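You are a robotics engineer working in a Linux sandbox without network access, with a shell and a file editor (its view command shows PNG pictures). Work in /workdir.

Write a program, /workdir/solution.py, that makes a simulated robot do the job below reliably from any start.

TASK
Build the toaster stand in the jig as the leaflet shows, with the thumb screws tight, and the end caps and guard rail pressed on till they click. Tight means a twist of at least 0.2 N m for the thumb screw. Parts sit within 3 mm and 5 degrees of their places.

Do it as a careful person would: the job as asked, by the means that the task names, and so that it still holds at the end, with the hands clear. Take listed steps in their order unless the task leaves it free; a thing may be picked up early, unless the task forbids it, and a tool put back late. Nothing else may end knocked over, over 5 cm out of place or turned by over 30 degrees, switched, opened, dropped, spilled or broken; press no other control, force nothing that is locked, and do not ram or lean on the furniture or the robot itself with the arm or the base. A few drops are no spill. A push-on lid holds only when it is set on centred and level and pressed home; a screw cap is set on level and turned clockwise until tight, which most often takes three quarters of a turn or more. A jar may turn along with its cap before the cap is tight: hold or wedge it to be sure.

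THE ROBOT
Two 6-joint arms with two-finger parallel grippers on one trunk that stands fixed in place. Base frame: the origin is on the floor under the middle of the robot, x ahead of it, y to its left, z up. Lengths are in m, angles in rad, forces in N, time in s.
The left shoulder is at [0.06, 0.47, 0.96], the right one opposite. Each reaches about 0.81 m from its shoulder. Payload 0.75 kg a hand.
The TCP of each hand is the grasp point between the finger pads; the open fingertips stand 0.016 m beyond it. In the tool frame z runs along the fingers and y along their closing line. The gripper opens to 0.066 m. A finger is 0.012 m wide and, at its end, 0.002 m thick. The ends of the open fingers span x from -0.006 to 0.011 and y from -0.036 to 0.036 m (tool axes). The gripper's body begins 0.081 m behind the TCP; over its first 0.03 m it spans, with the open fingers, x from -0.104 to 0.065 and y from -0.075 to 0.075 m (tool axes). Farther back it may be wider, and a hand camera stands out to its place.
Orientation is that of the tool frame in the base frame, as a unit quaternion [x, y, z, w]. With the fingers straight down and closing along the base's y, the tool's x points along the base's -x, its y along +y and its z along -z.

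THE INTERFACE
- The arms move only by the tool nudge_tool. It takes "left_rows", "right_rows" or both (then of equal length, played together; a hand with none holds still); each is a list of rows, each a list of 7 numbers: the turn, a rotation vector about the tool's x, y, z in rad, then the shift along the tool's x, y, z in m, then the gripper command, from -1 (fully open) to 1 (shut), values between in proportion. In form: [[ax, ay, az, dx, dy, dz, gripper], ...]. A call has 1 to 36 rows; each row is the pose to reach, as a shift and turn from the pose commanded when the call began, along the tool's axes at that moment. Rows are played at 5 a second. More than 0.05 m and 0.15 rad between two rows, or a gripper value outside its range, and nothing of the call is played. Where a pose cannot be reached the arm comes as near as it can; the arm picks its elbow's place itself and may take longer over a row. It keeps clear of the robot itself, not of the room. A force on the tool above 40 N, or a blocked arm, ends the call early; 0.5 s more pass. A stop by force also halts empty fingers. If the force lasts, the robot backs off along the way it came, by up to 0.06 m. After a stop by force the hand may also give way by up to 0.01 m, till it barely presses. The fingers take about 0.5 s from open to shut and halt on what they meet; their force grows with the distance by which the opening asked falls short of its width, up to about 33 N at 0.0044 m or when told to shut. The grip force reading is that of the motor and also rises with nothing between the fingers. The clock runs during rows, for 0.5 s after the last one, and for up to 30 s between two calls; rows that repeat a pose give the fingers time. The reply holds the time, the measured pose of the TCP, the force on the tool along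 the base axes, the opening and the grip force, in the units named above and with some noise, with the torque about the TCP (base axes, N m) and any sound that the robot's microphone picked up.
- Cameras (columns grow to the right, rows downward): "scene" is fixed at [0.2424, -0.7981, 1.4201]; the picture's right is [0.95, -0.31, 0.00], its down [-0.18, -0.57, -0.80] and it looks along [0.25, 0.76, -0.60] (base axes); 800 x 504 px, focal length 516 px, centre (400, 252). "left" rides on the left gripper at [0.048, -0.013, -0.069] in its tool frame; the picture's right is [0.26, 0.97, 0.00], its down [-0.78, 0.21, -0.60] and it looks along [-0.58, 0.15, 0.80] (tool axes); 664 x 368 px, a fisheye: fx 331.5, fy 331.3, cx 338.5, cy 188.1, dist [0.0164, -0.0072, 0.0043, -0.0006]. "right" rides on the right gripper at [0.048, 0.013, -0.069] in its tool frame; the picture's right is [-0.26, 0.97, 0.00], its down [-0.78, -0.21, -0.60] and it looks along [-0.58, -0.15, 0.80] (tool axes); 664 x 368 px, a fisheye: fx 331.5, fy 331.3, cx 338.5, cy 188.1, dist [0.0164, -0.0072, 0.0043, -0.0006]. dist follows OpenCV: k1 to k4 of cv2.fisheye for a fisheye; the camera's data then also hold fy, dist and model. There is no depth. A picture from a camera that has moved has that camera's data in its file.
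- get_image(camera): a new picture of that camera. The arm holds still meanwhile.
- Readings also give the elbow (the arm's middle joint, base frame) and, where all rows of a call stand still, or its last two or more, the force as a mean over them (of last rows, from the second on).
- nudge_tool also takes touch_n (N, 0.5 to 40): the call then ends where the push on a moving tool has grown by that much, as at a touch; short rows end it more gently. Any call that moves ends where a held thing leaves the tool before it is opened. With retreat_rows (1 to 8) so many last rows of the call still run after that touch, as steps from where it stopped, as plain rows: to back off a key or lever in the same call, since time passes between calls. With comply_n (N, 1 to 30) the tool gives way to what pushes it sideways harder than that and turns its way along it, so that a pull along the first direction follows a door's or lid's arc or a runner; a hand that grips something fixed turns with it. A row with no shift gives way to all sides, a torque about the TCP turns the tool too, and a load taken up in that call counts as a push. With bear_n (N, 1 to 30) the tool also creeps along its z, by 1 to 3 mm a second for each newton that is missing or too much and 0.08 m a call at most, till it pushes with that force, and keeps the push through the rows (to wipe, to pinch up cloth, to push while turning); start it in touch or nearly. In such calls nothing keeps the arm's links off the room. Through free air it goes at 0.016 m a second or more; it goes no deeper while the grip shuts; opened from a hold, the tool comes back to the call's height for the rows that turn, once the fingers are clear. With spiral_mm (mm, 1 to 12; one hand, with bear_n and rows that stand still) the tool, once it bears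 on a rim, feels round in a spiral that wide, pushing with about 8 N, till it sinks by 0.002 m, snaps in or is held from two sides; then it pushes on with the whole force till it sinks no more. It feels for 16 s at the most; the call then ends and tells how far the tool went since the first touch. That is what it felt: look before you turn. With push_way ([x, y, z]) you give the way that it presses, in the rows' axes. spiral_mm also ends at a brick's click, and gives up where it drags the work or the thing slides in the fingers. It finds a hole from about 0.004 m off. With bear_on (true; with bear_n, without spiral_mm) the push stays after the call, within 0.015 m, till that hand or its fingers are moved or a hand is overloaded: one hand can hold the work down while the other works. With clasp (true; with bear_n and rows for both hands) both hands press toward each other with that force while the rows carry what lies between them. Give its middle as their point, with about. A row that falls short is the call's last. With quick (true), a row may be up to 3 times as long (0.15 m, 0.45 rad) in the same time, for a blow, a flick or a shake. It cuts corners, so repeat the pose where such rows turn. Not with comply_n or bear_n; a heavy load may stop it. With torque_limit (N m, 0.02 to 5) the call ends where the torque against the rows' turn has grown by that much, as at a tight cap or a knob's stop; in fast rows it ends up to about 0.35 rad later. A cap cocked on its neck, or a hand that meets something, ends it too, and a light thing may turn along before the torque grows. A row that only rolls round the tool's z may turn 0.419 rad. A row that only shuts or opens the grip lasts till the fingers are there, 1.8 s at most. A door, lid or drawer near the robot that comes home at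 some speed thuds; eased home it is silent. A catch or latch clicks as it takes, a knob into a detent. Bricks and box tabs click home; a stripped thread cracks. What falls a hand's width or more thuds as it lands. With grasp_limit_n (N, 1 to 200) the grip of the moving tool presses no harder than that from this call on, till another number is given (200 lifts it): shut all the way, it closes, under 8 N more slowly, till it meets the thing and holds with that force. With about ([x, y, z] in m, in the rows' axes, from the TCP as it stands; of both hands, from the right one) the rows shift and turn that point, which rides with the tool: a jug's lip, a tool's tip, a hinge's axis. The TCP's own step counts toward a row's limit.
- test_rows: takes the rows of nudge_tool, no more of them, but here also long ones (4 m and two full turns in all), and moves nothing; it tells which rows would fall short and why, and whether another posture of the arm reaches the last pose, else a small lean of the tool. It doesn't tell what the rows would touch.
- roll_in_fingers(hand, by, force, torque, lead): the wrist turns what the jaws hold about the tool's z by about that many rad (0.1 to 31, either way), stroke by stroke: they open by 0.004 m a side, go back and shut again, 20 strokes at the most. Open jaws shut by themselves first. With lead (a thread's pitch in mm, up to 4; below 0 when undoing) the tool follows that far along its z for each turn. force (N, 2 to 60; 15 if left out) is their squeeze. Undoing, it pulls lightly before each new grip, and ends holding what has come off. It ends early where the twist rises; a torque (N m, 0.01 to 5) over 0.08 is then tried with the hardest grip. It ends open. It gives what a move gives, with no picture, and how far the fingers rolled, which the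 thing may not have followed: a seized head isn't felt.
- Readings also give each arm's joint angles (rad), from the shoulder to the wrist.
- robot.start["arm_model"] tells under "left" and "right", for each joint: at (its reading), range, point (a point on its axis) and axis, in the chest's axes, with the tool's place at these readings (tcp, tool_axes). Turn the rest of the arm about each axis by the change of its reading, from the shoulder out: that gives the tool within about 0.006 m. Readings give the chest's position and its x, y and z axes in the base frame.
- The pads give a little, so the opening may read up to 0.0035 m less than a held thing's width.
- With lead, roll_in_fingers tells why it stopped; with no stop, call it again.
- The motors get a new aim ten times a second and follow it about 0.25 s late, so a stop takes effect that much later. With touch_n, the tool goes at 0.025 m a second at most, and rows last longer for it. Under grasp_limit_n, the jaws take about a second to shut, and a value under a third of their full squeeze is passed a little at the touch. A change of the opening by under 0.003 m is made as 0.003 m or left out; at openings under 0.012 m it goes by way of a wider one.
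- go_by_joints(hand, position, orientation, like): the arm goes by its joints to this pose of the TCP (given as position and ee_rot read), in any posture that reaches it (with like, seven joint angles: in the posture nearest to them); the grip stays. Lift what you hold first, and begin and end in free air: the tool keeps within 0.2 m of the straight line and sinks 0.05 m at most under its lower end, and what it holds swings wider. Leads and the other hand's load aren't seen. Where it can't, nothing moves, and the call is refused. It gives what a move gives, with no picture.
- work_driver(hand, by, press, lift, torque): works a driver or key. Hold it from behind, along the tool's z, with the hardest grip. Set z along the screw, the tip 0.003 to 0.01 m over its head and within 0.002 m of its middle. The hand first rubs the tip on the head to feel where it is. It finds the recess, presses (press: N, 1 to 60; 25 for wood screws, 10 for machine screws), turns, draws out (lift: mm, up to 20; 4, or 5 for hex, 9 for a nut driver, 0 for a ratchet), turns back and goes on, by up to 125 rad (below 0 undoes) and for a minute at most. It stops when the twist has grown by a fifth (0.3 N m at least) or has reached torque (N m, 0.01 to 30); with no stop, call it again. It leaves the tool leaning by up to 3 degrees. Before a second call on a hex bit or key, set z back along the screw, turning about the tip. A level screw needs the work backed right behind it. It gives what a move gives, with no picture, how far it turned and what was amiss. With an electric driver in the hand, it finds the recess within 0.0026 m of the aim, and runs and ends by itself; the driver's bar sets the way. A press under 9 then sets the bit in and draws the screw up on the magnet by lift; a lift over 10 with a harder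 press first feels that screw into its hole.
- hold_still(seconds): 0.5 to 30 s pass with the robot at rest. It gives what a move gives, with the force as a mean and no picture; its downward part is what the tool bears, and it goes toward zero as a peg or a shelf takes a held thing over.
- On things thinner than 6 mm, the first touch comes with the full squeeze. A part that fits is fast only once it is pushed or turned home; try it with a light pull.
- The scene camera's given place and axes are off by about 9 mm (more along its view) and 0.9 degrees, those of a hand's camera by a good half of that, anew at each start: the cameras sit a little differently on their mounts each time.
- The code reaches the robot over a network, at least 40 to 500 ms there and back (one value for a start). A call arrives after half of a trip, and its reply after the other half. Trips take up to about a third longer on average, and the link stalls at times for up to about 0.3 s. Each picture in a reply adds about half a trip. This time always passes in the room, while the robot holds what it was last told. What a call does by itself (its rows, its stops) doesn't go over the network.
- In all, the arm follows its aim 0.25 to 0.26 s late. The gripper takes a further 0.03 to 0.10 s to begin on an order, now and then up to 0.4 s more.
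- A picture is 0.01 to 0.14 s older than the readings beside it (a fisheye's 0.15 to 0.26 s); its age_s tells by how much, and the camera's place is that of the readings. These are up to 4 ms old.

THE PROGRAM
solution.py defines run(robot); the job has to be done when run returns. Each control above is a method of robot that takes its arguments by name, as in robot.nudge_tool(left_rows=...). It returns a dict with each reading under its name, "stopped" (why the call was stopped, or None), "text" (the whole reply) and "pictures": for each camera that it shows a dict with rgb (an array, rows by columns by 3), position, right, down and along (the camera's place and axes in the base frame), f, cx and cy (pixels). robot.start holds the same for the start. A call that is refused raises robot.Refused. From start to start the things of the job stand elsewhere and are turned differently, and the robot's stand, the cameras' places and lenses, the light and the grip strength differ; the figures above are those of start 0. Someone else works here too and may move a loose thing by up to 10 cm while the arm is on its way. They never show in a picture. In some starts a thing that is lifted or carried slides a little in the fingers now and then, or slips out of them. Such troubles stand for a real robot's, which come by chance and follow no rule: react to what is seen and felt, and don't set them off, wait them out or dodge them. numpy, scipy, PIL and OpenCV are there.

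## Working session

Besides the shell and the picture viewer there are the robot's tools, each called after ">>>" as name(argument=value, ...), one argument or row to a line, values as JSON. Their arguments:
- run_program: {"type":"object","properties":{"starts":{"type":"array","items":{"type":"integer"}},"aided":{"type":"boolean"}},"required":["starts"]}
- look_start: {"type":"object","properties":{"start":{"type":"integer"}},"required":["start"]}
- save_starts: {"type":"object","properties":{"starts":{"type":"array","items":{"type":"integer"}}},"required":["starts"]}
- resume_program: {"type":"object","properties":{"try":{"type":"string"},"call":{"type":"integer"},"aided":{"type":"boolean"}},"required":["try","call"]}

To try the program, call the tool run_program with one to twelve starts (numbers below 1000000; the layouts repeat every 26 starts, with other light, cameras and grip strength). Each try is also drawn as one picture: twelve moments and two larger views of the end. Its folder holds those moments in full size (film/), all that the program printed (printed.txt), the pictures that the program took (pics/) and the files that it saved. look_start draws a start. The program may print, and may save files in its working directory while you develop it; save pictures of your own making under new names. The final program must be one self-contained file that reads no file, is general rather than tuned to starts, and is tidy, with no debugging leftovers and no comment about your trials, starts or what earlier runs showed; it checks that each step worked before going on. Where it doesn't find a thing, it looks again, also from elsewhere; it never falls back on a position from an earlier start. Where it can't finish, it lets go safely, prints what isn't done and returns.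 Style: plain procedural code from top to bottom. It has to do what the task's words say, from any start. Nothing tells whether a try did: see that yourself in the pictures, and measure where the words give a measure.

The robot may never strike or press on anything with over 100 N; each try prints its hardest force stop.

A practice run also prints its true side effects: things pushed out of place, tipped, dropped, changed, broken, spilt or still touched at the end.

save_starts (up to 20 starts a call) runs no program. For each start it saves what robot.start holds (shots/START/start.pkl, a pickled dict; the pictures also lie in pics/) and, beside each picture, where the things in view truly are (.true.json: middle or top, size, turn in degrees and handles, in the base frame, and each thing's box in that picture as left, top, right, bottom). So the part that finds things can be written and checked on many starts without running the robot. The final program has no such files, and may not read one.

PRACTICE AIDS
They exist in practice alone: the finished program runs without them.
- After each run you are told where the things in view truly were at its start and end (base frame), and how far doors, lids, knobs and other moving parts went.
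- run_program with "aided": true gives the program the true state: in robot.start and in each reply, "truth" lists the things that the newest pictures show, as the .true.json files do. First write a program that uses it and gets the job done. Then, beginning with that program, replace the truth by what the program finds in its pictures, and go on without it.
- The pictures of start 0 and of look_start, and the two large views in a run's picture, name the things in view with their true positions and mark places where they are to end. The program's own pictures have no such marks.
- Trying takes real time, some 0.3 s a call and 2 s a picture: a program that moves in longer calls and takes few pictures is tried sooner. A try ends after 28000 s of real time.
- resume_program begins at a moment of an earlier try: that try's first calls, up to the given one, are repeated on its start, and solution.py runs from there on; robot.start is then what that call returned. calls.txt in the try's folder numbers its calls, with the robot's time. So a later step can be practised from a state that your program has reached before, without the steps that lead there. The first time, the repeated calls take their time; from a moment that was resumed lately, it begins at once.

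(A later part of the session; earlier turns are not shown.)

```bash
cd /workdir; ls; wc -l src/*.py devx.py
```

```text
__pycache__
ba0.py
ba1.pkl
ba1.py
ba2.py
build.py
clean.py
dev.py
devx.py
fake.py
final.py
fing.pkl
fing.py
fing2.py
geom.py
kin1.py
kin2.py
lg.py
pics
runs
sheet.py
shots
solution.py
src
start0
t1.py
t10.py
t11.py
t12.py
t13.py
t2.py
t3.py
t4.py
t5.py
t6.py
t7.py
t8.py
t9.py
tr.py
v
   246 src/a_base.py
   129 src/b_forms.py
   253 src/c_vision.py
   125 src/d_arms.py
   253 src/e_world.py
   188 src/f_plan.py
   136 src/g_move.py
    80 src/h_look.py
   248 src/i_find.py
   237 src/j_grasp.py
    62 src/k_seats.py
   282 src/l_hands.py
    86 src/m_job.py
   128 devx.py
  2453 total
```

```bash
cd /workdir; cat src/a_base.py src/b_forms.py
```

```text
import itertools
import os

os.environ.setdefault("OPENBLAS_NUM_THREADS", "1")

from types import SimpleNamespace as Record

import cv2
import numpy as np
from scipy.sparse.csgraph import dijkstra
from scipy.spatial.distance import cdist
from scipy.spatial.transform import Rotation

cv2.setNumThreads(1)

MM = 0.001
DEG = np.pi / 180
HANDS = ("left", "right")
X, Y, Z = np.eye(3)
RANDOM = np.random.default_rng(0)
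def trace(*a): pass  #D
def mark_point(*a): pass  #D


# ---------------------------------------------------------------- poses

def unit(v):
    v = np.asarray(v, float)
    return v / np.maximum(np.linalg.norm(v, axis=-1, keepdims=True), 1e-12)


def norm(v):
    return float(np.linalg.norm(v))


def skew(v):
    return np.array([[0, -v[2], v[1]], [v[2], 0, -v[0]], [-v[1], v[0], 0.0]])


def turn(rotvec):
    return cv2.Rodrigues(np.asarray(rotvec, float))[0]


def rotvec_of(R):
    return Rotation.from_matrix(R).as_rotvec()


def pose(p=(0, 0, 0), R=None):
    T = np.eye(4)
    T[:3, 3] = p
    if R is not None:
        T[:3, :3] = R
    return T


def inverse(T):
    return np.linalg.inv(T)


def carry(T, points):
    return np.asarray(points, float) @ T[:3, :3].T + T[:3, 3]


def shifted(T, shift):
    return pose(T[:3, 3] + shift, T[:3, :3])


def turned(T, rotvec, about=None):
    """T turned in the base frame about a point, by default its own origin."""
    about = T[:3, 3] if about is None else np.asarray(about)
    R = turn(rotvec)
    return pose(about + R @ (T[:3, 3] - about), R @ T[:3, :3])


def moved(T, step):
    """T after a step: a turn about its origin and a shift, in the base frame."""
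    return pose(T[:3, 3] + step[3:], turn(step[:3]) @ T[:3, :3])


def step_between(A, B):
    return np.concatenate([rotvec_of(B[:3, :3] @ A[:3, :3].T), B[:3, 3] - A[:3, 3]])


def step_at(source, target):
    """Matrix that restates a small step about one point as a step about another."""
    M = np.eye(6)
    M[3:, :3] = -skew(np.asarray(target) - source)
    return M


def both(R):
    M = np.zeros((6, 6))
    M[:3, :3] = M[3:, 3:] = R
    return M


def yaw_of(T):
    return float(np.arctan2(T[1, 0], T[0, 0]))


def axes_from(z, y):
    """Axes with this z, and with y as near to the given one as it can be."""
    z = unit(z)
    x = unit(np.cross(y, z))
    return np.column_stack([x, np.cross(z, x), z])


def any_axes(z):
    return axes_from(z, Y if abs(unit(z)[1]) < 0.9 else X)


# ---------------------------------------------------------------- shapes (sizes in mm)

def loft(bottom, top, tone):
    """Convex piece between two outlines with the same number of corners."""
    n = len(bottom)
    corners = np.vstack([bottom, top]).astype(float) * MM
    faces = [list(range(n)), list(range(n, 2 * n))]
    faces += [[i, (i + 1) % n, n + (i + 1) % n, n + i] for i in range(n)]
    middle = corners.mean(0)
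    planes = []
    for face in faces:
        c = corners[face] - corners[face].mean(0)
        normal = unit(np.cross(c, np.roll(c, -1, 0)).sum(0))
        normal *= np.sign(normal @ (corners[face].mean(0) - middle))
        planes.append([*normal, (corners[face] @ normal).mean()])
    planes = np.array(planes)
    edges = []
    for i in range(n):
        j = (i + 1) % n
        edges += [(i, j, 0, 2 + i), (n + i, n + j, 1, 2 + i), (i, n + i, 2 + (i - 1) % n, 2 + i)]
    lines = [(corners[a], corners[b], planes[f, :3], planes[g, :3]) for a, b, f, g in edges]
    return Record(corners=corners, planes=planes, lines=lines, tone=tone, rounding=0.0, smooth=False)


def oblong(x, y, half_x, half_y, z):
    return [(x + a * half_x, y + b * half_y, z) for a, b in ((-1, -1), (1, -1), (1, 1), (-1, 1))]


def box(x, y, half_x, half_y, low, high, tone):
    return loft(oblong(x, y, half_x, half_y, low), oblong(x, y, half_x, half_y, high), tone)


def circle(centre, radius, axis=Z, n=20):
    a = np.arange(n) * 2 * np.pi / n
    return np.asarray(centre) + radius * np.column_stack([np.cos(a), np.sin(a), 0 * a]) @ any_axes(axis).T


def rod(a, b, radius, tone, end_radius=None, n=20):
    axis = np.subtract(b, a)
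    piece = loft(circle(a, radius, axis, n), circle(b, end_radius or radius, axis, n), tone)
    piece.rounding, piece.smooth = radius * MM if norm(axis[:2]) == 0 else 0.0, tone != "brass"
    return piece


def mark(outline, normal=Z, closed=True):
    """Outline drawn on a face, such as the rim of a hole."""
    c = np.asarray(outline, float) * MM
    lines = [(a, b, normal, normal) for a, b in zip(c, np.roll(c, -1, 0) if closed else c[1:])]
    return Record(corners=c, planes=None, lines=lines, tone="mark", smooth=False)


TONES = ("mark", "dark", "orange", "teal", "brass", "white", "steel", "wood", "plain")
TONE_WEIGHTS = np.array([0, 0.7, 4, 2, 1, 0.5, 0, 0.7, 0])


def scattered(points, count):
    """Some of the points, as far from each other as can be."""
    chosen, gaps = [], np.linalg.norm(points - points.mean(0), axis=1)
    for _ in range(count):
        chosen.append(points[gaps.argmax()])
        gaps = np.minimum(gaps if len(chosen) > 1 else 9, np.linalg.norm(points - chosen[-1], axis=1))
    return np.array(chosen, np.float32)


def shape(pieces, pitch=1.0):
    """Points along the edges of the pieces, and the planes that bound them."""
    solids = [p for p in pieces if p.planes is not None]
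    rows = []
    for piece in pieces:
        own = []
        for a, b, left, right in piece.lines if piece.tone != "plain" else []:
            n = max(1, int(norm(b - a) / (pitch * MM) + 0.4))
            at = a + (np.arange(n)[:, None] + 0.5) / n * (b - a)
            rest = [*unit(b - a), *left, *right, norm(b - a) / n, TONES.index(piece.tone),
                    piece.smooth or 0.8 < left @ right < 0.999]
            own.append(np.hstack([at, np.tile(rest, (n, 1))]))
        if own:
            own = np.vstack(own)
            for other in solids:
                if other is not piece and piece.planes is not None:
                    inside = (own[:, :3] @ other.planes[:, :3].T < other.planes[:, 3] - 0.02 * MM).all(1)
                    own = own[~inside]
            rows.append(own)
    rows = np.vstack(rows) if rows else np.zeros((0, 15))
    planes = np.zeros((len(solids), 12, 4))
    for i, piece in enumerate(solids):
        sides = len(piece.planes) - 2
        kept = [0, 1] + [2 + k * sides // 10 for k in range(10)]
        planes[i] = piece.planes[kept]
    middles = np.array([p.corners.mean(0) for p in solids])
    radii = np.array([np.linalg.norm(p.corners - m, axis=1).max() for p, m in zip(solids, middles)])
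    corners = np.vstack([p.corners for p in pieces])
    boxes = np.array([[*(p.corners.min(0) + p.corners.max(0)) / 2, *np.ptp(p.corners, axis=0) / 2, p.rounding] for p in solids])
    return Record(points=rows[:, :3], tangents=rows[:, 3:6], left=rows[:, 6:9], right=rows[:, 9:12],
                  pitch=rows[:, 12], tone=rows[:, 13].astype(int), smooth=rows[:, 14] > 0,
                  rank=(np.arange(len(rows)) * 0.618034) % 1, planes=planes, middles=middles, radii=radii,
                  corners=corners, boxes=boxes.astype(np.float32), low=corners.min(0), high=corners.max(0),
                  balls=np.pad(scattered(rows[:, :3], 100), ((0, 0), (0, 1))) if len(rows) else None)


def placed_planes(form, T):
    normals = form.planes[..., :3] @ T[:3, :3].T
    return np.concatenate([normals, form.planes[..., 3:] + (normals @ T[:3, 3])[..., None]], -1)


def gather(placed):
    """The convex pieces of several placed shapes in one record."""
    if not placed:
        return Record(planes=np.zeros((0, 12, 4)), middles=np.zeros((0, 3)), radii=np.zeros(0))
    return Record(planes=np.concatenate([placed_planes(f, T) for f, T in placed]),
                  middles=np.vstack([carry(T, f.middles) for f, T in placed]),
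                  radii=np.concatenate([f.radii for f, _ in placed]))


def crossings(eye, rays, length, pieces, margin):
    """How far each ray goes before it enters a piece, grown by the margin; its length if it enters none."""
    to = pieces.middles - eye
    along = rays @ to.T
    reach = pieces.radii + max(margin, 0) * 3
    near = ((to ** 2).sum(1) - along ** 2 < reach ** 2) & (along - reach < length[:, None]) & (along > -reach)
    i, k = np.nonzero(near)
    room = (pieces.planes[..., 3] + margin - pieces.planes[..., :3] @ eye)[k]
    rate = np.einsum("nfc,nc->nf", pieces.planes[k, :, :3], rays[i])
    at = room / np.where(np.abs(rate) < 1e-9, 1e-9, rate)
    enter = np.where(rate <= -1e-9, at, 0).max(1)
    leave = np.where(rate > -1e-9, at, 9).min(1)
    out = length.copy()
    np.minimum.at(out, i[enter < leave], enter[enter < leave])
    return out


def hidden(eye, points, pieces, margin):
    """Which points lie behind a piece, grown by the margin, as seen from the eye."""
    length = np.linalg.norm(points - eye, axis=1)
    return crossings(eye, unit(points - eye), length, pieces, margin) < length - 0.5 * MM - 2 * max(margin, 0)


# ---------------------------------------------------------------- the things (sizes in mm, z up)

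TABLE = 0.74
SIDES = (-1, 1)
POST_X, FRAME_Y = 102.5, 140
BRACE_X = (60, 0, -60)
SCREW_X = 45
BUSH_X, BUSH_Y = 77, 100
POCKET_X, POCKET_PITCH = -98.3, 50


def wire(path, radius, tone="steel"):
    return [rod(a, b, radius, tone) for a, b in zip(path, path[1:])]


def jig_pieces():
    pieces = [box(0, 0, 125, 170, 0, 12, "steel")]
    for x in SIDES:
        for y in SIDES:
            pieces += [box(x * POST_X, y * FRAME_Y, 14, 14, 12, 48, "orange"),
                       mark(oblong(x * POST_X, y * FRAME_Y, 10.2, 10.2, 48))]
    return pieces


def frame_pieces():
    """The posts stand on z = 0 and the tabs point along y."""
    pieces = [box(x * POST_X, 0, 7.5, 7.5, 0, 205, "dark") for x in SIDES]
    pieces += [box(0, 0, 96, 7.47, low, low + 15, "dark") for low in (46, 155)]
    for x in BRACE_X:
        pieces += [box(x, 16.7, 8, 9.3, 46, 49, "dark"), rod((x, 20, 49), (x, 20, 62), 3, "steel"),
                   rod((x, 20, 62), (x, 20, 67), 3, "steel", 1)]
    pieces += [rod((0, 0, 170), (0, 0, 177), 4, "steel"), rod((0, 0, 177), (0, 0, 182), 4, "steel", 1.3)]
    return pieces + [mark(circle((x * SCREW_X, 0, 170), 3.3)) for x in SIDES]


def brace_pieces():
    return [box(0, 0, 129, 7.5, -7.5, 7.5, "dark")] + [mark(circle((x * 120, 0, 7.5), 3.5)) for x in SIDES]


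def shelf_pieces():
    """The pockets are on the side of -x."""
    pieces = [box(0, 0, 91.9, 167.9, 0.1, 4, "dark")]
    for side in SIDES:
        pieces += [box(side * 91, 0, 1, 168, 0, 18, "dark"), box(0, side * 167, 91.97, 1, 0, 18, "dark"),
                   rod((BUSH_X, side * BUSH_Y, 4), (BUSH_X, side * BUSH_Y, 17), 5.7, "steel")]
        pieces += [mark(circle((x * SCREW_X, side * FRAME_Y, 4), 3.8 if x else 4.4)) for x in (-1, 0, 1)]
    for k in range(-2, 3):
        pieces += [box(POCKET_X, k * POCKET_PITCH, 6.3, 8.5, 4, 18, "steel"),
                   mark(oblong(POCKET_X, k * POCKET_PITCH, 4.4, 6.6, 18))]
    return pieces


def screw_pieces():
    """The collar's underside is at z = 0."""
    return [rod((0, 0, 15), (0, 0, 27), 12.6, "brass"), rod((0, 0, 0), (0, 0, 15), 7, "steel"),
            rod((0, 0, -12), (0, 0, 0), 3, "steel")]


def rail_pieces():
    bend = [(88 + 12 * np.cos(a), 0, 49 + 12 * np.sin(a)) for a in np.linspace(0, np.pi / 2, 4)]
    half = [(100, 0, 0)] + bend
    return wire(half + [(-x, y, z) for x, y, z in half[::-1]], 3)


def hook_pieces():
    """The tab hangs from the origin; the wire is on the side of -x."""
    bend = [(-21 + 10 * np.cos(a), 0, -32 - 10 * np.sin(a)) for a in np.linspace(0, np.pi, 7)]
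    return [box(-5, 0, 9.6, 6.9, 0, 13, "white"), box(0, 0, 2.7, 5.1, -16.5, 0, "white"),
            *wire([(-11, 0, 0), *bend, (-31, 0, -24)], 1.5)]


def frame_tray_pieces():
    pieces = [box(0, 30.5, 150, 134.5, 0, 8.3, "wood")]
    for x in SIDES:
        pieces += [box(x * POST_X, y, 14, 14, 8.3, 28, "wood") for y in (-9, -74)]
        pieces.append(box(x * 80, 98, 4, 55, 8.3, 16.5, "wood"))
    return pieces


def shelf_tray_pieces():
    bushes = [rod((x * BUSH_Y, 143, 8.3), (x * BUSH_Y, 143, 29), 8, "wood") for x in SIDES]
    return [box(0, 28, 175, 135, 0, 8.3, "wood")] + bushes


def small_tray_pieces():
    pieces = [box(32, 0, 55, 175, 0, 8.3, "wood"), box(81.5, 0, 4, 125, 8.3, 58.5, "wood")]
    pieces += [box(71.2, k * POCKET_PITCH, 6.3, 8.5, 44.5, 58.5, "wood") for k in range(-2, 3)]
    return pieces + [rod((0, 153 - 46.3 * k, 8.3), (0, 153 - 46.3 * k, 22.7), 10, "wood") for k in range(4)]


def finger_pieces(side):
    """One finger in the tool's axes, with its tip at y = 0."""
    sections = [(16, -0.3, 9.4, 0, 2.1), (-37, -18.6, 19.8, 5.3, 24), (-41, -20, 26, 5.7, 26),
                (-50, -23, 29.5, 6, 28), (-81, -25, 24, 6, 34)]
    rings = [oblong((a + b) / 2, side * (c + d) / 2, (b - a) / 2, (d - c) / 2, z) for z, a, b, c, d in sections]
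    return [loft(a, b, "plain") for a, b in zip(rings, rings[1:])]


def finger_lines(side):
    """The edges of a finger that its own camera sees."""
    lines = [((9.7, 3, 13.4), (18.2, 20.6, -28)), ((8, 0.1, 16), (1.2, 0, 16)), ((-0.9, 0.2, 14.2), (-19.3, 5.1, -39)),
             ((4.1, 2.2, -5.6), (10.6, 5.4, -38.2)), ((1.8, 2.2, -5.9), (-8.9, 5.1, -36.3))]
    return [mark(np.multiply(line, (1, side, 1)), unit(X - Z), closed=False) for line in lines]


def hand_pieces():
    return [box(0, 0, 30, 75, -108, -81, "plain"), box(0, 0, 28, 32, -215, -108, "plain"),
            box(-80, 0, 24, 22, -132, -86, "plain"), box(-45, 0, 20, 22, -135, -105, "plain")]


FORMS = {
    "jig": shape(jig_pieces(), 1.5),
    "frame": shape(frame_pieces(), 1.5),
    "brace": shape(brace_pieces(), 1.5),
    "shelf": shape(shelf_pieces(), 1.5),
    "screw": shape(screw_pieces(), 0.8),
    "cap": shape([box(0, 0, 10.9, 10.9, 0, 18, "teal"), mark(oblong(0, 0, 8, 8, 0), -Z)], 0.8),
    "rail": shape(rail_pieces(), 1.5),
    "hook": shape(hook_pieces(), 0.8),
    "frame tray": shape(frame_tray_pieces(), 2),
    "shelf tray": shape(shelf_tray_pieces(), 2),
    "small tray": shape(small_tray_pieces(), 2),
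    "hand": shape(hand_pieces()),
    "link": shape([box(0, 0, 32, 32, -10, 300, "plain")]),
}
FINGER_HULLS = {side: shape(finger_pieces(side)) for side in SIDES}
FINGER_LINES = {side: shape(finger_lines(side), 0.5) for side in SIDES}
```

```bash
cd /workdir; cat src/c_vision.py src/d_arms.py
```

```text
# ---------------------------------------------------------------- pictures

MAPS, NUMBERS = {}, itertools.count()


def project(view, local):
    """Pixels of points given in the camera's frame."""
    if view.dist is None:
        flat = local[..., :2] / np.maximum(local[..., 2:], 1e-3)
    else:
        r = np.sqrt(local[..., :1] ** 2 + local[..., 1:2] ** 2) + 1e-9
        angle = np.arctan2(r, local[..., 2:])
        a2 = np.minimum(angle, 1.4) ** 2
        k = view.dist.tolist()
        flat = local[..., :2] * (angle / r * (1 + a2 * (k[0] + a2 * (k[1] + a2 * (k[2] + a2 * k[3])))))
    return flat * view.focal.astype(flat.dtype) + view.centre.astype(flat.dtype)


def pixels_of(view, points):
    return project(view, (np.asarray(points) - view.pose[:3, 3]) @ view.pose[:3, :3])


def rays_of(view, pixels):
    flat = (np.atleast_2d(pixels).astype(float) - view.centre) / view.focal
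    if view.dist is None:
        local = unit(np.column_stack([flat, np.ones(len(flat))]))
    else:
        r = np.maximum(np.linalg.norm(flat, axis=1), 1e-9)
        angle, k = r.copy(), view.dist
        for _ in range(4):
            a2 = angle ** 2
            angle = r / (1 + a2 * (k[0] + a2 * (k[1] + a2 * (k[2] + a2 * k[3]))))
        local = np.column_stack([flat * (np.sin(angle) / r)[:, None], np.cos(angle)])
    return local @ view.pose[:3, :3].T


def in_picture(view, pixels, border=3):
    h, w = view.rgb.shape[:2]
    inside = (pixels > border).all(-1) & (pixels[..., 0] < w - 1 - border) & (pixels[..., 1] < h - 1 - border)
    if view.dist is not None:
        inside &= np.linalg.norm((pixels - view.centre) / view.focal, axis=-1) < 1.06
    return inside


def read_at(image, pixels):
    shape_in = pixels.shape[:-1]
    flat = pixels.reshape(-1, 2).astype(np.float32)
    count = len(flat)
    flat = np.vstack([flat, np.zeros((-count % 512 + 512, 2), np.float32)]).reshape(-1, 512, 2)
    out = cv2.remap(image, flat, None, cv2.INTER_LINEAR, borderMode=cv2.BORDER_REPLICATE)
    return out.reshape(-1, *image.shape[2:])[:count].reshape(*shape_in, *image.shape[2:])


def make_view(camera, picture):
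    fisheye = picture.get("model") == "fisheye"
    view = Record(camera=camera, rgb=np.asarray(picture["rgb"]), number=next(NUMBERS),
                  focal=np.array([picture["f"], picture.get("fy", picture["f"])], float),
                  centre=np.array([picture["cx"], picture["cy"]], float),
                  dist=np.array(picture["dist"], float) if fisheye else None,
                  pose=pose(picture["position"], axes_from(picture["along"], picture["down"])))
    if not fisheye:
        view.centre -= 0.5
    return view


def kept(make):
    """Keep the latest maps that a function has made of pictures."""
    def fetch(view, *details):
        key = (make, view.number, *details)
        MAPS[key] = MAPS.pop(key) if key in MAPS else make(view, *details)
        while sum(maps.nbytes for maps in MAPS.values()) > 100e6:
            del MAPS[next(iter(MAPS))]
        return MAPS[key]
    return fetch


def packed(maps, blur=0):
    """Maps in hundredths; blurred ones need only every second pixel."""
    return np.array([np.round((m[::2, ::2] if blur > 1 else m) * 100).astype(np.int8) for m in maps])


def blurred(image, blur):
    return cv2.GaussianBlur(image.astype(np.float32), (0, 0), blur)


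@kept
def image_of(view):
    return blurred(view.rgb, 0.7)


def contrast(slope, level):
    """Edge strength from 0 to 1; the same step counts for more in the dark."""
    power = (slope ** 2).mean(-1)
    return power / (power + (0.9 + 0.022 * level) ** 2)


def ramp(value, low, high):
    return np.clip((value - low) / (high - low), 0, 1)


@kept
def thin_edges(view):
    """For eight directions, the strength of the edges that run that way, in hundredths."""
    image = image_of(view)
    gx, gy = (cv2.Sobel(image, cv2.CV_32F, a, 1 - a, scale=1 / 8) for a in (1, 0))
    xx, yy, xy = (cv2.transform(product, np.full((1, 3), 1 / 3)) for product in (gx * gx, gy * gy, gx * gy))
    angle, size = 0.5 * np.arctan2(2 * xy, xx - yy), np.sqrt(xx + yy)
    grid = np.stack(np.meshgrid(np.arange(size.shape[1]), np.arange(size.shape[0])), -1).astype(np.float32)
    way = np.stack([np.cos(angle), np.sin(angle)], -1)
    ridge = size > 0.5
    for sign in SIDES:
        ridge &= size >= cv2.remap(size, grid + sign * way, None, cv2.INTER_LINEAR)
    strength = contrast(size[ridge, None] * 0.7, image[ridge].mean(-1))
    maps = np.zeros((8, *size.shape), np.int8)
    maps[:, ridge] = packed(strength * np.cos(angle[ridge] - np.arange(8)[:, None] * np.pi / 8) ** 16)
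    return maps


@kept
def edge_maps(view, blur):
    """For eight directions, how near each pixel is to an edge that runs that way; about 0 on average."""
    near = [np.minimum(blurred(thin, blur) * 0.025 * blur, 1) for thin in thin_edges(view)]
    return packed((m - 0.7 * cv2.blur(m, (int(8 * blur + 9),) * 2) for m in near), blur)


@kept
def tone_maps(view, blur):
    """For each tone, how well each pixel has it; steel has no colour and is known by its edges."""
    if blur:
        return packed((blurred(m, blur) / 100 for m in tone_maps(view, 0)), blur)
    image = blurred(view.rgb, 1)
    level, logs = cv2.transform(image, np.full((1, 3), 1 / 3)), np.log(image + 8)
    red, yellow = logs[..., 0] - logs[..., 1], logs[..., 1] - logs[..., 2]
    few = np.stack([red, yellow, level], -1)[::5, ::5].reshape(-1, 3)
    few = few[few[:, 2] >= np.percentile(few[:, 2], 60)]
    colour = np.hypot(few[:, 0], few[:, 1])
    pale = np.median(few[colour <= max(0.2, np.percentile(colour, 20))], 0)
    red, yellow, level = red - pale[0], yellow - pale[1], level / max(pale[2], 1)
    lit, colour = ramp(level, 0.12, 0.2), np.hypot(red, yellow)
    edges = np.minimum(blurred(thin_edges(view).sum(0), 2) / 32, 1)
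    maps = {"dark": ramp(level, 0.62, 0.42) * ramp(colour, 0.32, 0.2),
            "orange": ramp(red, 0.27, 0.37) * ramp(yellow, 0.15, 0.3) * lit,
            "teal": ramp(red, -0.15, -0.3) * lit,
            "brass": ramp(yellow - 1.6 * np.maximum(red, 0.05), 0.08, 0.18) * lit,
            "white": ramp(colour, 0.2, 0.1) * ramp(level, 0.45, 0.65) * np.minimum(blurred(edges, 5) * 4, 1),
            "steel": edges,
            "wood": ramp(red, 0.04, 0.1) * ramp(red, 0.34, 0.27) * ramp(yellow, 0.1, 0.18) * lit}
    return packed(maps.get(tone, 0 * level) for tone in TONES)


def look_up(make, view, blur, layer, pixels):
    maps, pixels = make(view, blur), pixels / 2 if blur > 1 else pixels
    u = np.clip(pixels[..., 0] + 0.5, 0, maps.shape[2] - 1).astype(np.int32)
    v = np.clip(pixels[..., 1] + 0.5, 0, maps.shape[1] - 1).astype(np.int32)
    return maps.ravel()[(layer * maps.shape[1] + v) * maps.shape[2] + u] * np.float32(0.01)


def outline(view, form, T, blockers=None, fingers=None, spacing=3.0, hulls=True):
    """The visible edge points of a placed shape, with their pixels and how these move with it."""
    eye = view.pose[:3, 3]
    to = form.points - carry(inverse(T), eye)
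    distance = np.linalg.norm(to, axis=1)
    left, right = (to * form.left).sum(1) / distance, (to * form.right).sum(1) / distance
    rim = left * right < 0
    keep = rim | ((left < -0.05) & (right < -0.05) & ~form.smooth)
    across = np.linalg.norm(np.cross(to, form.tangents), axis=1) / distance
    keep &= form.rank < form.pitch * across / distance * view.focal[0] / spacing
    index = np.nonzero(keep)[0]
    points = carry(T, form.points[index])
    local = (points - eye) @ view.pose[:3, :3]
    pixels = project(view, local)
    keep = in_picture(view, pixels) & (local[:, 2] > 0.01)
    for pieces, margin in ((blockers, -0.15 * MM), (fingers, 0.8 * MM)):
        if pieces is not None and keep.any():
            keep[keep] = ~hidden(eye, points[keep], pieces, margin)
    index, points, local, pixels = index[keep], points[keep], local[keep], pixels[keep]
    slope = np.stack([project(view, local + 1e-5 * axis) - pixels for axis in view.pose[:3, :3]], -1) / 1e-5
    along = unit(np.einsum("nij,nj->ni", slope, form.tangents[index] @ T[:3, :3].T))
    normal = np.column_stack([-along[:, 1], along[:, 0]])
    outward = np.einsum("nij,nj->ni", slope, (form.left + form.right)[index] @ T[:3, :3].T)
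    normal *= np.where((normal * outward).sum(1) < 0, -1, 1)[:, None]
    lever = (points - T[:3, 3])[:, None, :]
    motion = np.concatenate([np.cross(lever, slope), slope], -1)
    return Record(index=index, points=points, pixels=pixels, normal=normal, motion=motion, slope=slope,
                  rate=np.einsum("ni,nij->nj", normal, motion), rim=rim[index], tone=form.tone[index])


def find_edges(view, line, reach):
    """For each point of an outline the few strongest edges across it: their offsets and strengths."""
    offsets = np.arange(-reach - 1, reach + 1.25, 0.5)
    along = np.column_stack([-line.normal[:, 1], line.normal[:, 0]])[:, None]
    at = line.pixels[:, None] + offsets[None, :, None] * line.normal[:, None]
    colours = sum(read_at(image_of(view), at + side * along) for side in (-1, 0, 1)) / 3
    slope = colours[:, 2:] - colours[:, :-2]
    size = np.sqrt((slope ** 2).mean(-1))
    strength = contrast(slope, colours[:, 1:-1].mean(-1))
    dark = (line.tone == TONES.index("dark")) & line.rim
    strength *= np.where(dark[:, None] & (slope.sum(-1) < 0), 0.25, 1)
    coloured = TONE_WEIGHTS[line.tone] > 1
    inside = look_up(tone_maps, view, 0, line.tone[:, None], at[:, 1:-1] - 2.5 * line.normal[:, None]) if coloured.any() else 0
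    strength *= np.where(coloured[:, None], 0.15 + 0.85 * inside, 1)
    before, middle, after = size[:, :-2], size[:, 1:-1], size[:, 2:]
    strength = np.where((middle >= before) & (middle > after), strength[:, 1:-1], 0)
    place = offsets[2:-2] + 0.25 * (before - after) / np.minimum(before - 2 * middle + after, -1e-6)
    best = np.argsort(-strength, 1)[:, :4]
    line.found = np.clip(np.take_along_axis(place, best, 1), -reach - 1, reach + 1)
    line.strength = np.take_along_axis(strength, best, 1)


def pull_of(line, shift, blur):
    """Where the edges near each point draw it, and how firmly."""
    near = line.strength * np.exp(-0.5 * ((line.found - shift[:, None]) / blur) ** 2)
    total = near.sum(1)
    return (near * line.found).sum(1) / np.maximum(total, 1e-9), total / (total + 0.25)


def map_score(view, line, pixels, blur):
    layer = np.round(np.arctan2(line.normal[:, 1], line.normal[:, 0]) / (np.pi / 8)).astype(int) % 8
    score = look_up(edge_maps, view, blur, layer, pixels) @ np.where(line.rim, 1.0, 0.6)
    weight = TONE_WEIGHTS[line.tone] * line.rim
    pixels, across, tone = pixels[:, weight > 0], (blur + 1) * line.normal[weight > 0], line.tone[weight > 0]
    inside, outside = (look_up(tone_maps, view, blur, tone, pixels + side * across) for side in SIDES)
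    return score + (inside - 0.6 * outside) @ weight[weight > 0]


def search(sights, spread, count=1500):
    """The step, drawn from a spread, that lays the outlines best on their pictures' edges.

    A sight is a view, an outline and the matrix that maps the step to that outline's own step.
    """
    sights = [(view, line, line.motion @ M) for view, line, M in sights if len(line.index)]
    if not sights:
        return np.zeros(len(spread))
    values, vectors = np.linalg.eigh(spread)
    root = vectors * np.sqrt(np.maximum(values, 0))
    moves = [(motion @ root).astype(np.float32) for _, _, motion in sights]
    every = np.concatenate(moves).reshape(-1, len(spread))
    sizes, ways = np.linalg.eigh(every.T @ every / len(every) * 2)
    sizes = np.sqrt(np.maximum(sizes, 1e-9))
    total = sum(len(line.index) for _, line, _ in sights)
    tries = np.vstack([np.zeros(len(spread)), RANDOM.normal(size=(count, len(spread))) * 1.2])
    blurs = [b for b in (8, 4, 2) if b < sizes.max() * 0.7] + [2, 1, 1]
    for blur in blurs:
        score = -0.5 * (tries ** 2).sum(1) * (0.01 * total + 0.3)
        for (view, line, _), move in zip(sights, moves):
            pixels = line.pixels.astype(np.float32) + np.tensordot(tries.astype(np.float32), move, (1, 2))
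            score += map_score(view, line, pixels, blur)
        best = tries[np.argsort(-score)[:count // 40]]
        jitter = RANDOM.normal(size=(count // 2, len(spread))) * np.minimum(0.6, 0.6 * blur / sizes) @ ways.T
        tries = np.vstack([best, best[(RANDOM.random(count // 2) ** 2 * len(best)).astype(int)] + jitter])
    return root @ best[0]


# ---------------------------------------------------------------- the arms

LOW = np.array([-3.0, -1.7, 0.42, -2.6, 0.15, -3.0])
HIGH = np.array([3.0, 1.2, 3.05, 2.6, 2.16, 3.0])
UPPER_ARM = np.array([0.0596, 0, 0.3])
FOREARM, HAND_LENGTH = 0.3, 0.2


def spin(angle, axis):
    """Turns by one or many angles about y (axis 1) or z (axis 2)."""
    R = np.zeros(np.shape(angle) + (3, 3))
    i, j = (axis + 1) % 3, (axis + 2) % 3
    R[..., axis, axis] = 1
    R[..., i, i] = R[..., j, j] = np.cos(angle)
    R[..., j, i] = np.sin(angle)
    R[..., i, j] = -np.sin(angle)
    return R


def chain(arm, q, shoulder):
    """The links of an arm for one or many sets of joint angles."""
    q = np.asarray(q)
    upper = spin(arm.sign * q[..., 0], 2) @ spin(q[..., 1], 1)
    fore = upper @ spin(q[..., 2], 1)
    bent = fore @ spin(arm.sign * q[..., 3], 2) @ spin(q[..., 4], 1)
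    elbow = shoulder + upper @ UPPER_ARM
    wrist = elbow + FOREARM * fore[..., 2]
    tool = np.zeros(q.shape[:-1] + (4, 4))
    tool[..., :3, :3] = bent @ spin(arm.sign * q[..., 5], 2)
    tool[..., :3, 3] = wrist + HAND_LENGTH * bent[..., 2]
    tool[..., 3, 3] = 1
    axes = [arm.sign * Z + 0 * elbow, upper[..., 1], upper[..., 1], arm.sign * fore[..., 2], bent[..., 1],
            arm.sign * bent[..., 2]]
    points = [shoulder + 0 * elbow] * 2 + [elbow] + [wrist] * 3
    return Record(upper=upper, fore=fore, shoulder=shoulder, elbow=elbow, wrist=wrist, tool=tool,
                  axes=np.stack(axes, -2), points=np.stack(points, -2))


def joint_rates(links):
    """How the tool turns and shifts with each joint."""
    return np.vstack([links.axes.T, np.cross(links.axes, links.tool[:3, 3] - links.points).T])


def joints_for(arm, T, shoulder):
    """Joint angles for one or many poses of the tool; a pose out of reach gets a negative elbow angle."""
    w = T[..., :3, 3] - HAND_LENGTH * T[..., :3, 2] - shoulder
    upper = norm(UPPER_ARM)
    cosine = ((w ** 2).sum(-1) - upper ** 2 - FOREARM ** 2) / (2 * upper * FOREARM)
    bend = np.arccos(np.clip(cosine, -1, 1))
    crook = np.arctan2(UPPER_ARM[0], UPPER_ARM[2])
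    waist = np.arctan2(w[..., 1], w[..., 0])
    lean = np.arctan2(np.hypot(w[..., 0], w[..., 1]), w[..., 2]) - crook
    lean -= np.arctan2(FOREARM * np.sin(bend), upper + FOREARM * np.cos(bend))
    M = np.swapaxes(spin(waist, 2) @ spin(lean + bend + crook, 1), -1, -2) @ T[..., :3, :3]
    return np.stack([arm.sign * waist, lean, np.where(cosine > 1, 1 - cosine, bend + crook),
                     arm.sign * np.arctan2(M[..., 1, 2], M[..., 0, 2]), np.arccos(np.clip(M[..., 2, 2], -1, 1)),
                     arm.sign * np.arctan2(M[..., 2, 1], -M[..., 2, 0])], -1)


def weight_torques(links, load):
    """The torques that the links' weights and a load at the fingers put on the joints."""
    along = links.tool[..., :3, 2]
    masses = [(1, 0.79, links.shoulder + 0.68 * (links.elbow - links.shoulder)),
              (2, 0.73, links.elbow + 0.63 * (links.wrist - links.elbow)),
              (4, 0.76, links.wrist + 0.09 * along), (4, load, links.tool[..., :3, 3])]
    total = 0
    for last, mass, centre in masses:
        lever = np.cross(centre[..., None, :] - links.points, -Z)
        total = total + 9.81 * mass * (lever * links.axes).sum(-1) * (np.arange(6) <= last)
    return total


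# The errors of an arm: offsets of its joints, their give under weight, the shift of its shoulder,
# and a small turn and shift of the tool that fades and comes anew as the arm moves.
OFFSETS, GIVE, SHIFT, DRIFT = slice(0, 6), slice(6, 12), slice(12, 15), slice(15, 21)
DRIFT_SIZE = np.array([0.15 * DEG] * 3 + [0.7 * MM] * 3)
ERROR_SIZE = np.concatenate([np.array([1.2, 1, 1.2, 2.5, 2.5, 3]) * DEG, np.array([0, 0.1, 0.2, 0.3, 0.3, 0]) * DEG,
                             [7 * MM] * 3, DRIFT_SIZE])


def load_of(arm):
    return arm.held.mass if arm.held else 0.0


def joint_errors(arm, q):
    return arm.errors[OFFSETS] + arm.errors[GIVE] * weight_torques(chain(arm, q, arm.shoulder), load_of(arm))


def true_shoulder(arm):
    return arm.shoulder + arm.errors[SHIFT]


def true_links(arm, q=None):
    """The links where they truly are at these readings of the joints, by default the present ones."""
    q = arm.q if q is None else q
    links = chain(arm, q + joint_errors(arm, q), true_shoulder(arm))
    links.tool[..., :3, :3] = turn(arm.errors[DRIFT][:3]) @ links.tool[..., :3, :3]
    links.tool[..., :3, 3] += arm.errors[DRIFT][3:]
    return links


def readings_for(arm, T):
    """The readings of the joints at which the tool truly has these poses."""
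    T = np.array(T)
    T[..., :3, :3] = turn(-arm.errors[DRIFT][:3]) @ T[..., :3, :3]
    T[..., :3, 3] -= arm.errors[DRIFT][3:]
    q = joints_for(arm, T, true_shoulder(arm))
    return q - joint_errors(arm, q)


def leeway(q):
    """How far joint angles are from the nearest limit; negative beyond it."""
    return np.minimum(q - LOW, HIGH - q).min(-1)


def read_joints(arm, reading):
    """The joint angles, made sharper by the finer readings of the tool's pose."""
    q = np.delete(reading[arm.name + "_joint angles"], 2).astype(float)
    links = chain(arm, q, arm.shoulder)
    tool = pose(reading[arm.name + "_position"], Rotation.from_quat(reading[arm.name + "_ee_rot"]).as_matrix())
    weight = np.array([1.0] * 3 + [7.0] * 3)
    rates = joint_rates(links) * weight[:, None]
    return q + np.linalg.solve(rates.T @ rates + np.eye(6), rates.T @ (weight * step_between(links.tool, tool)))
```

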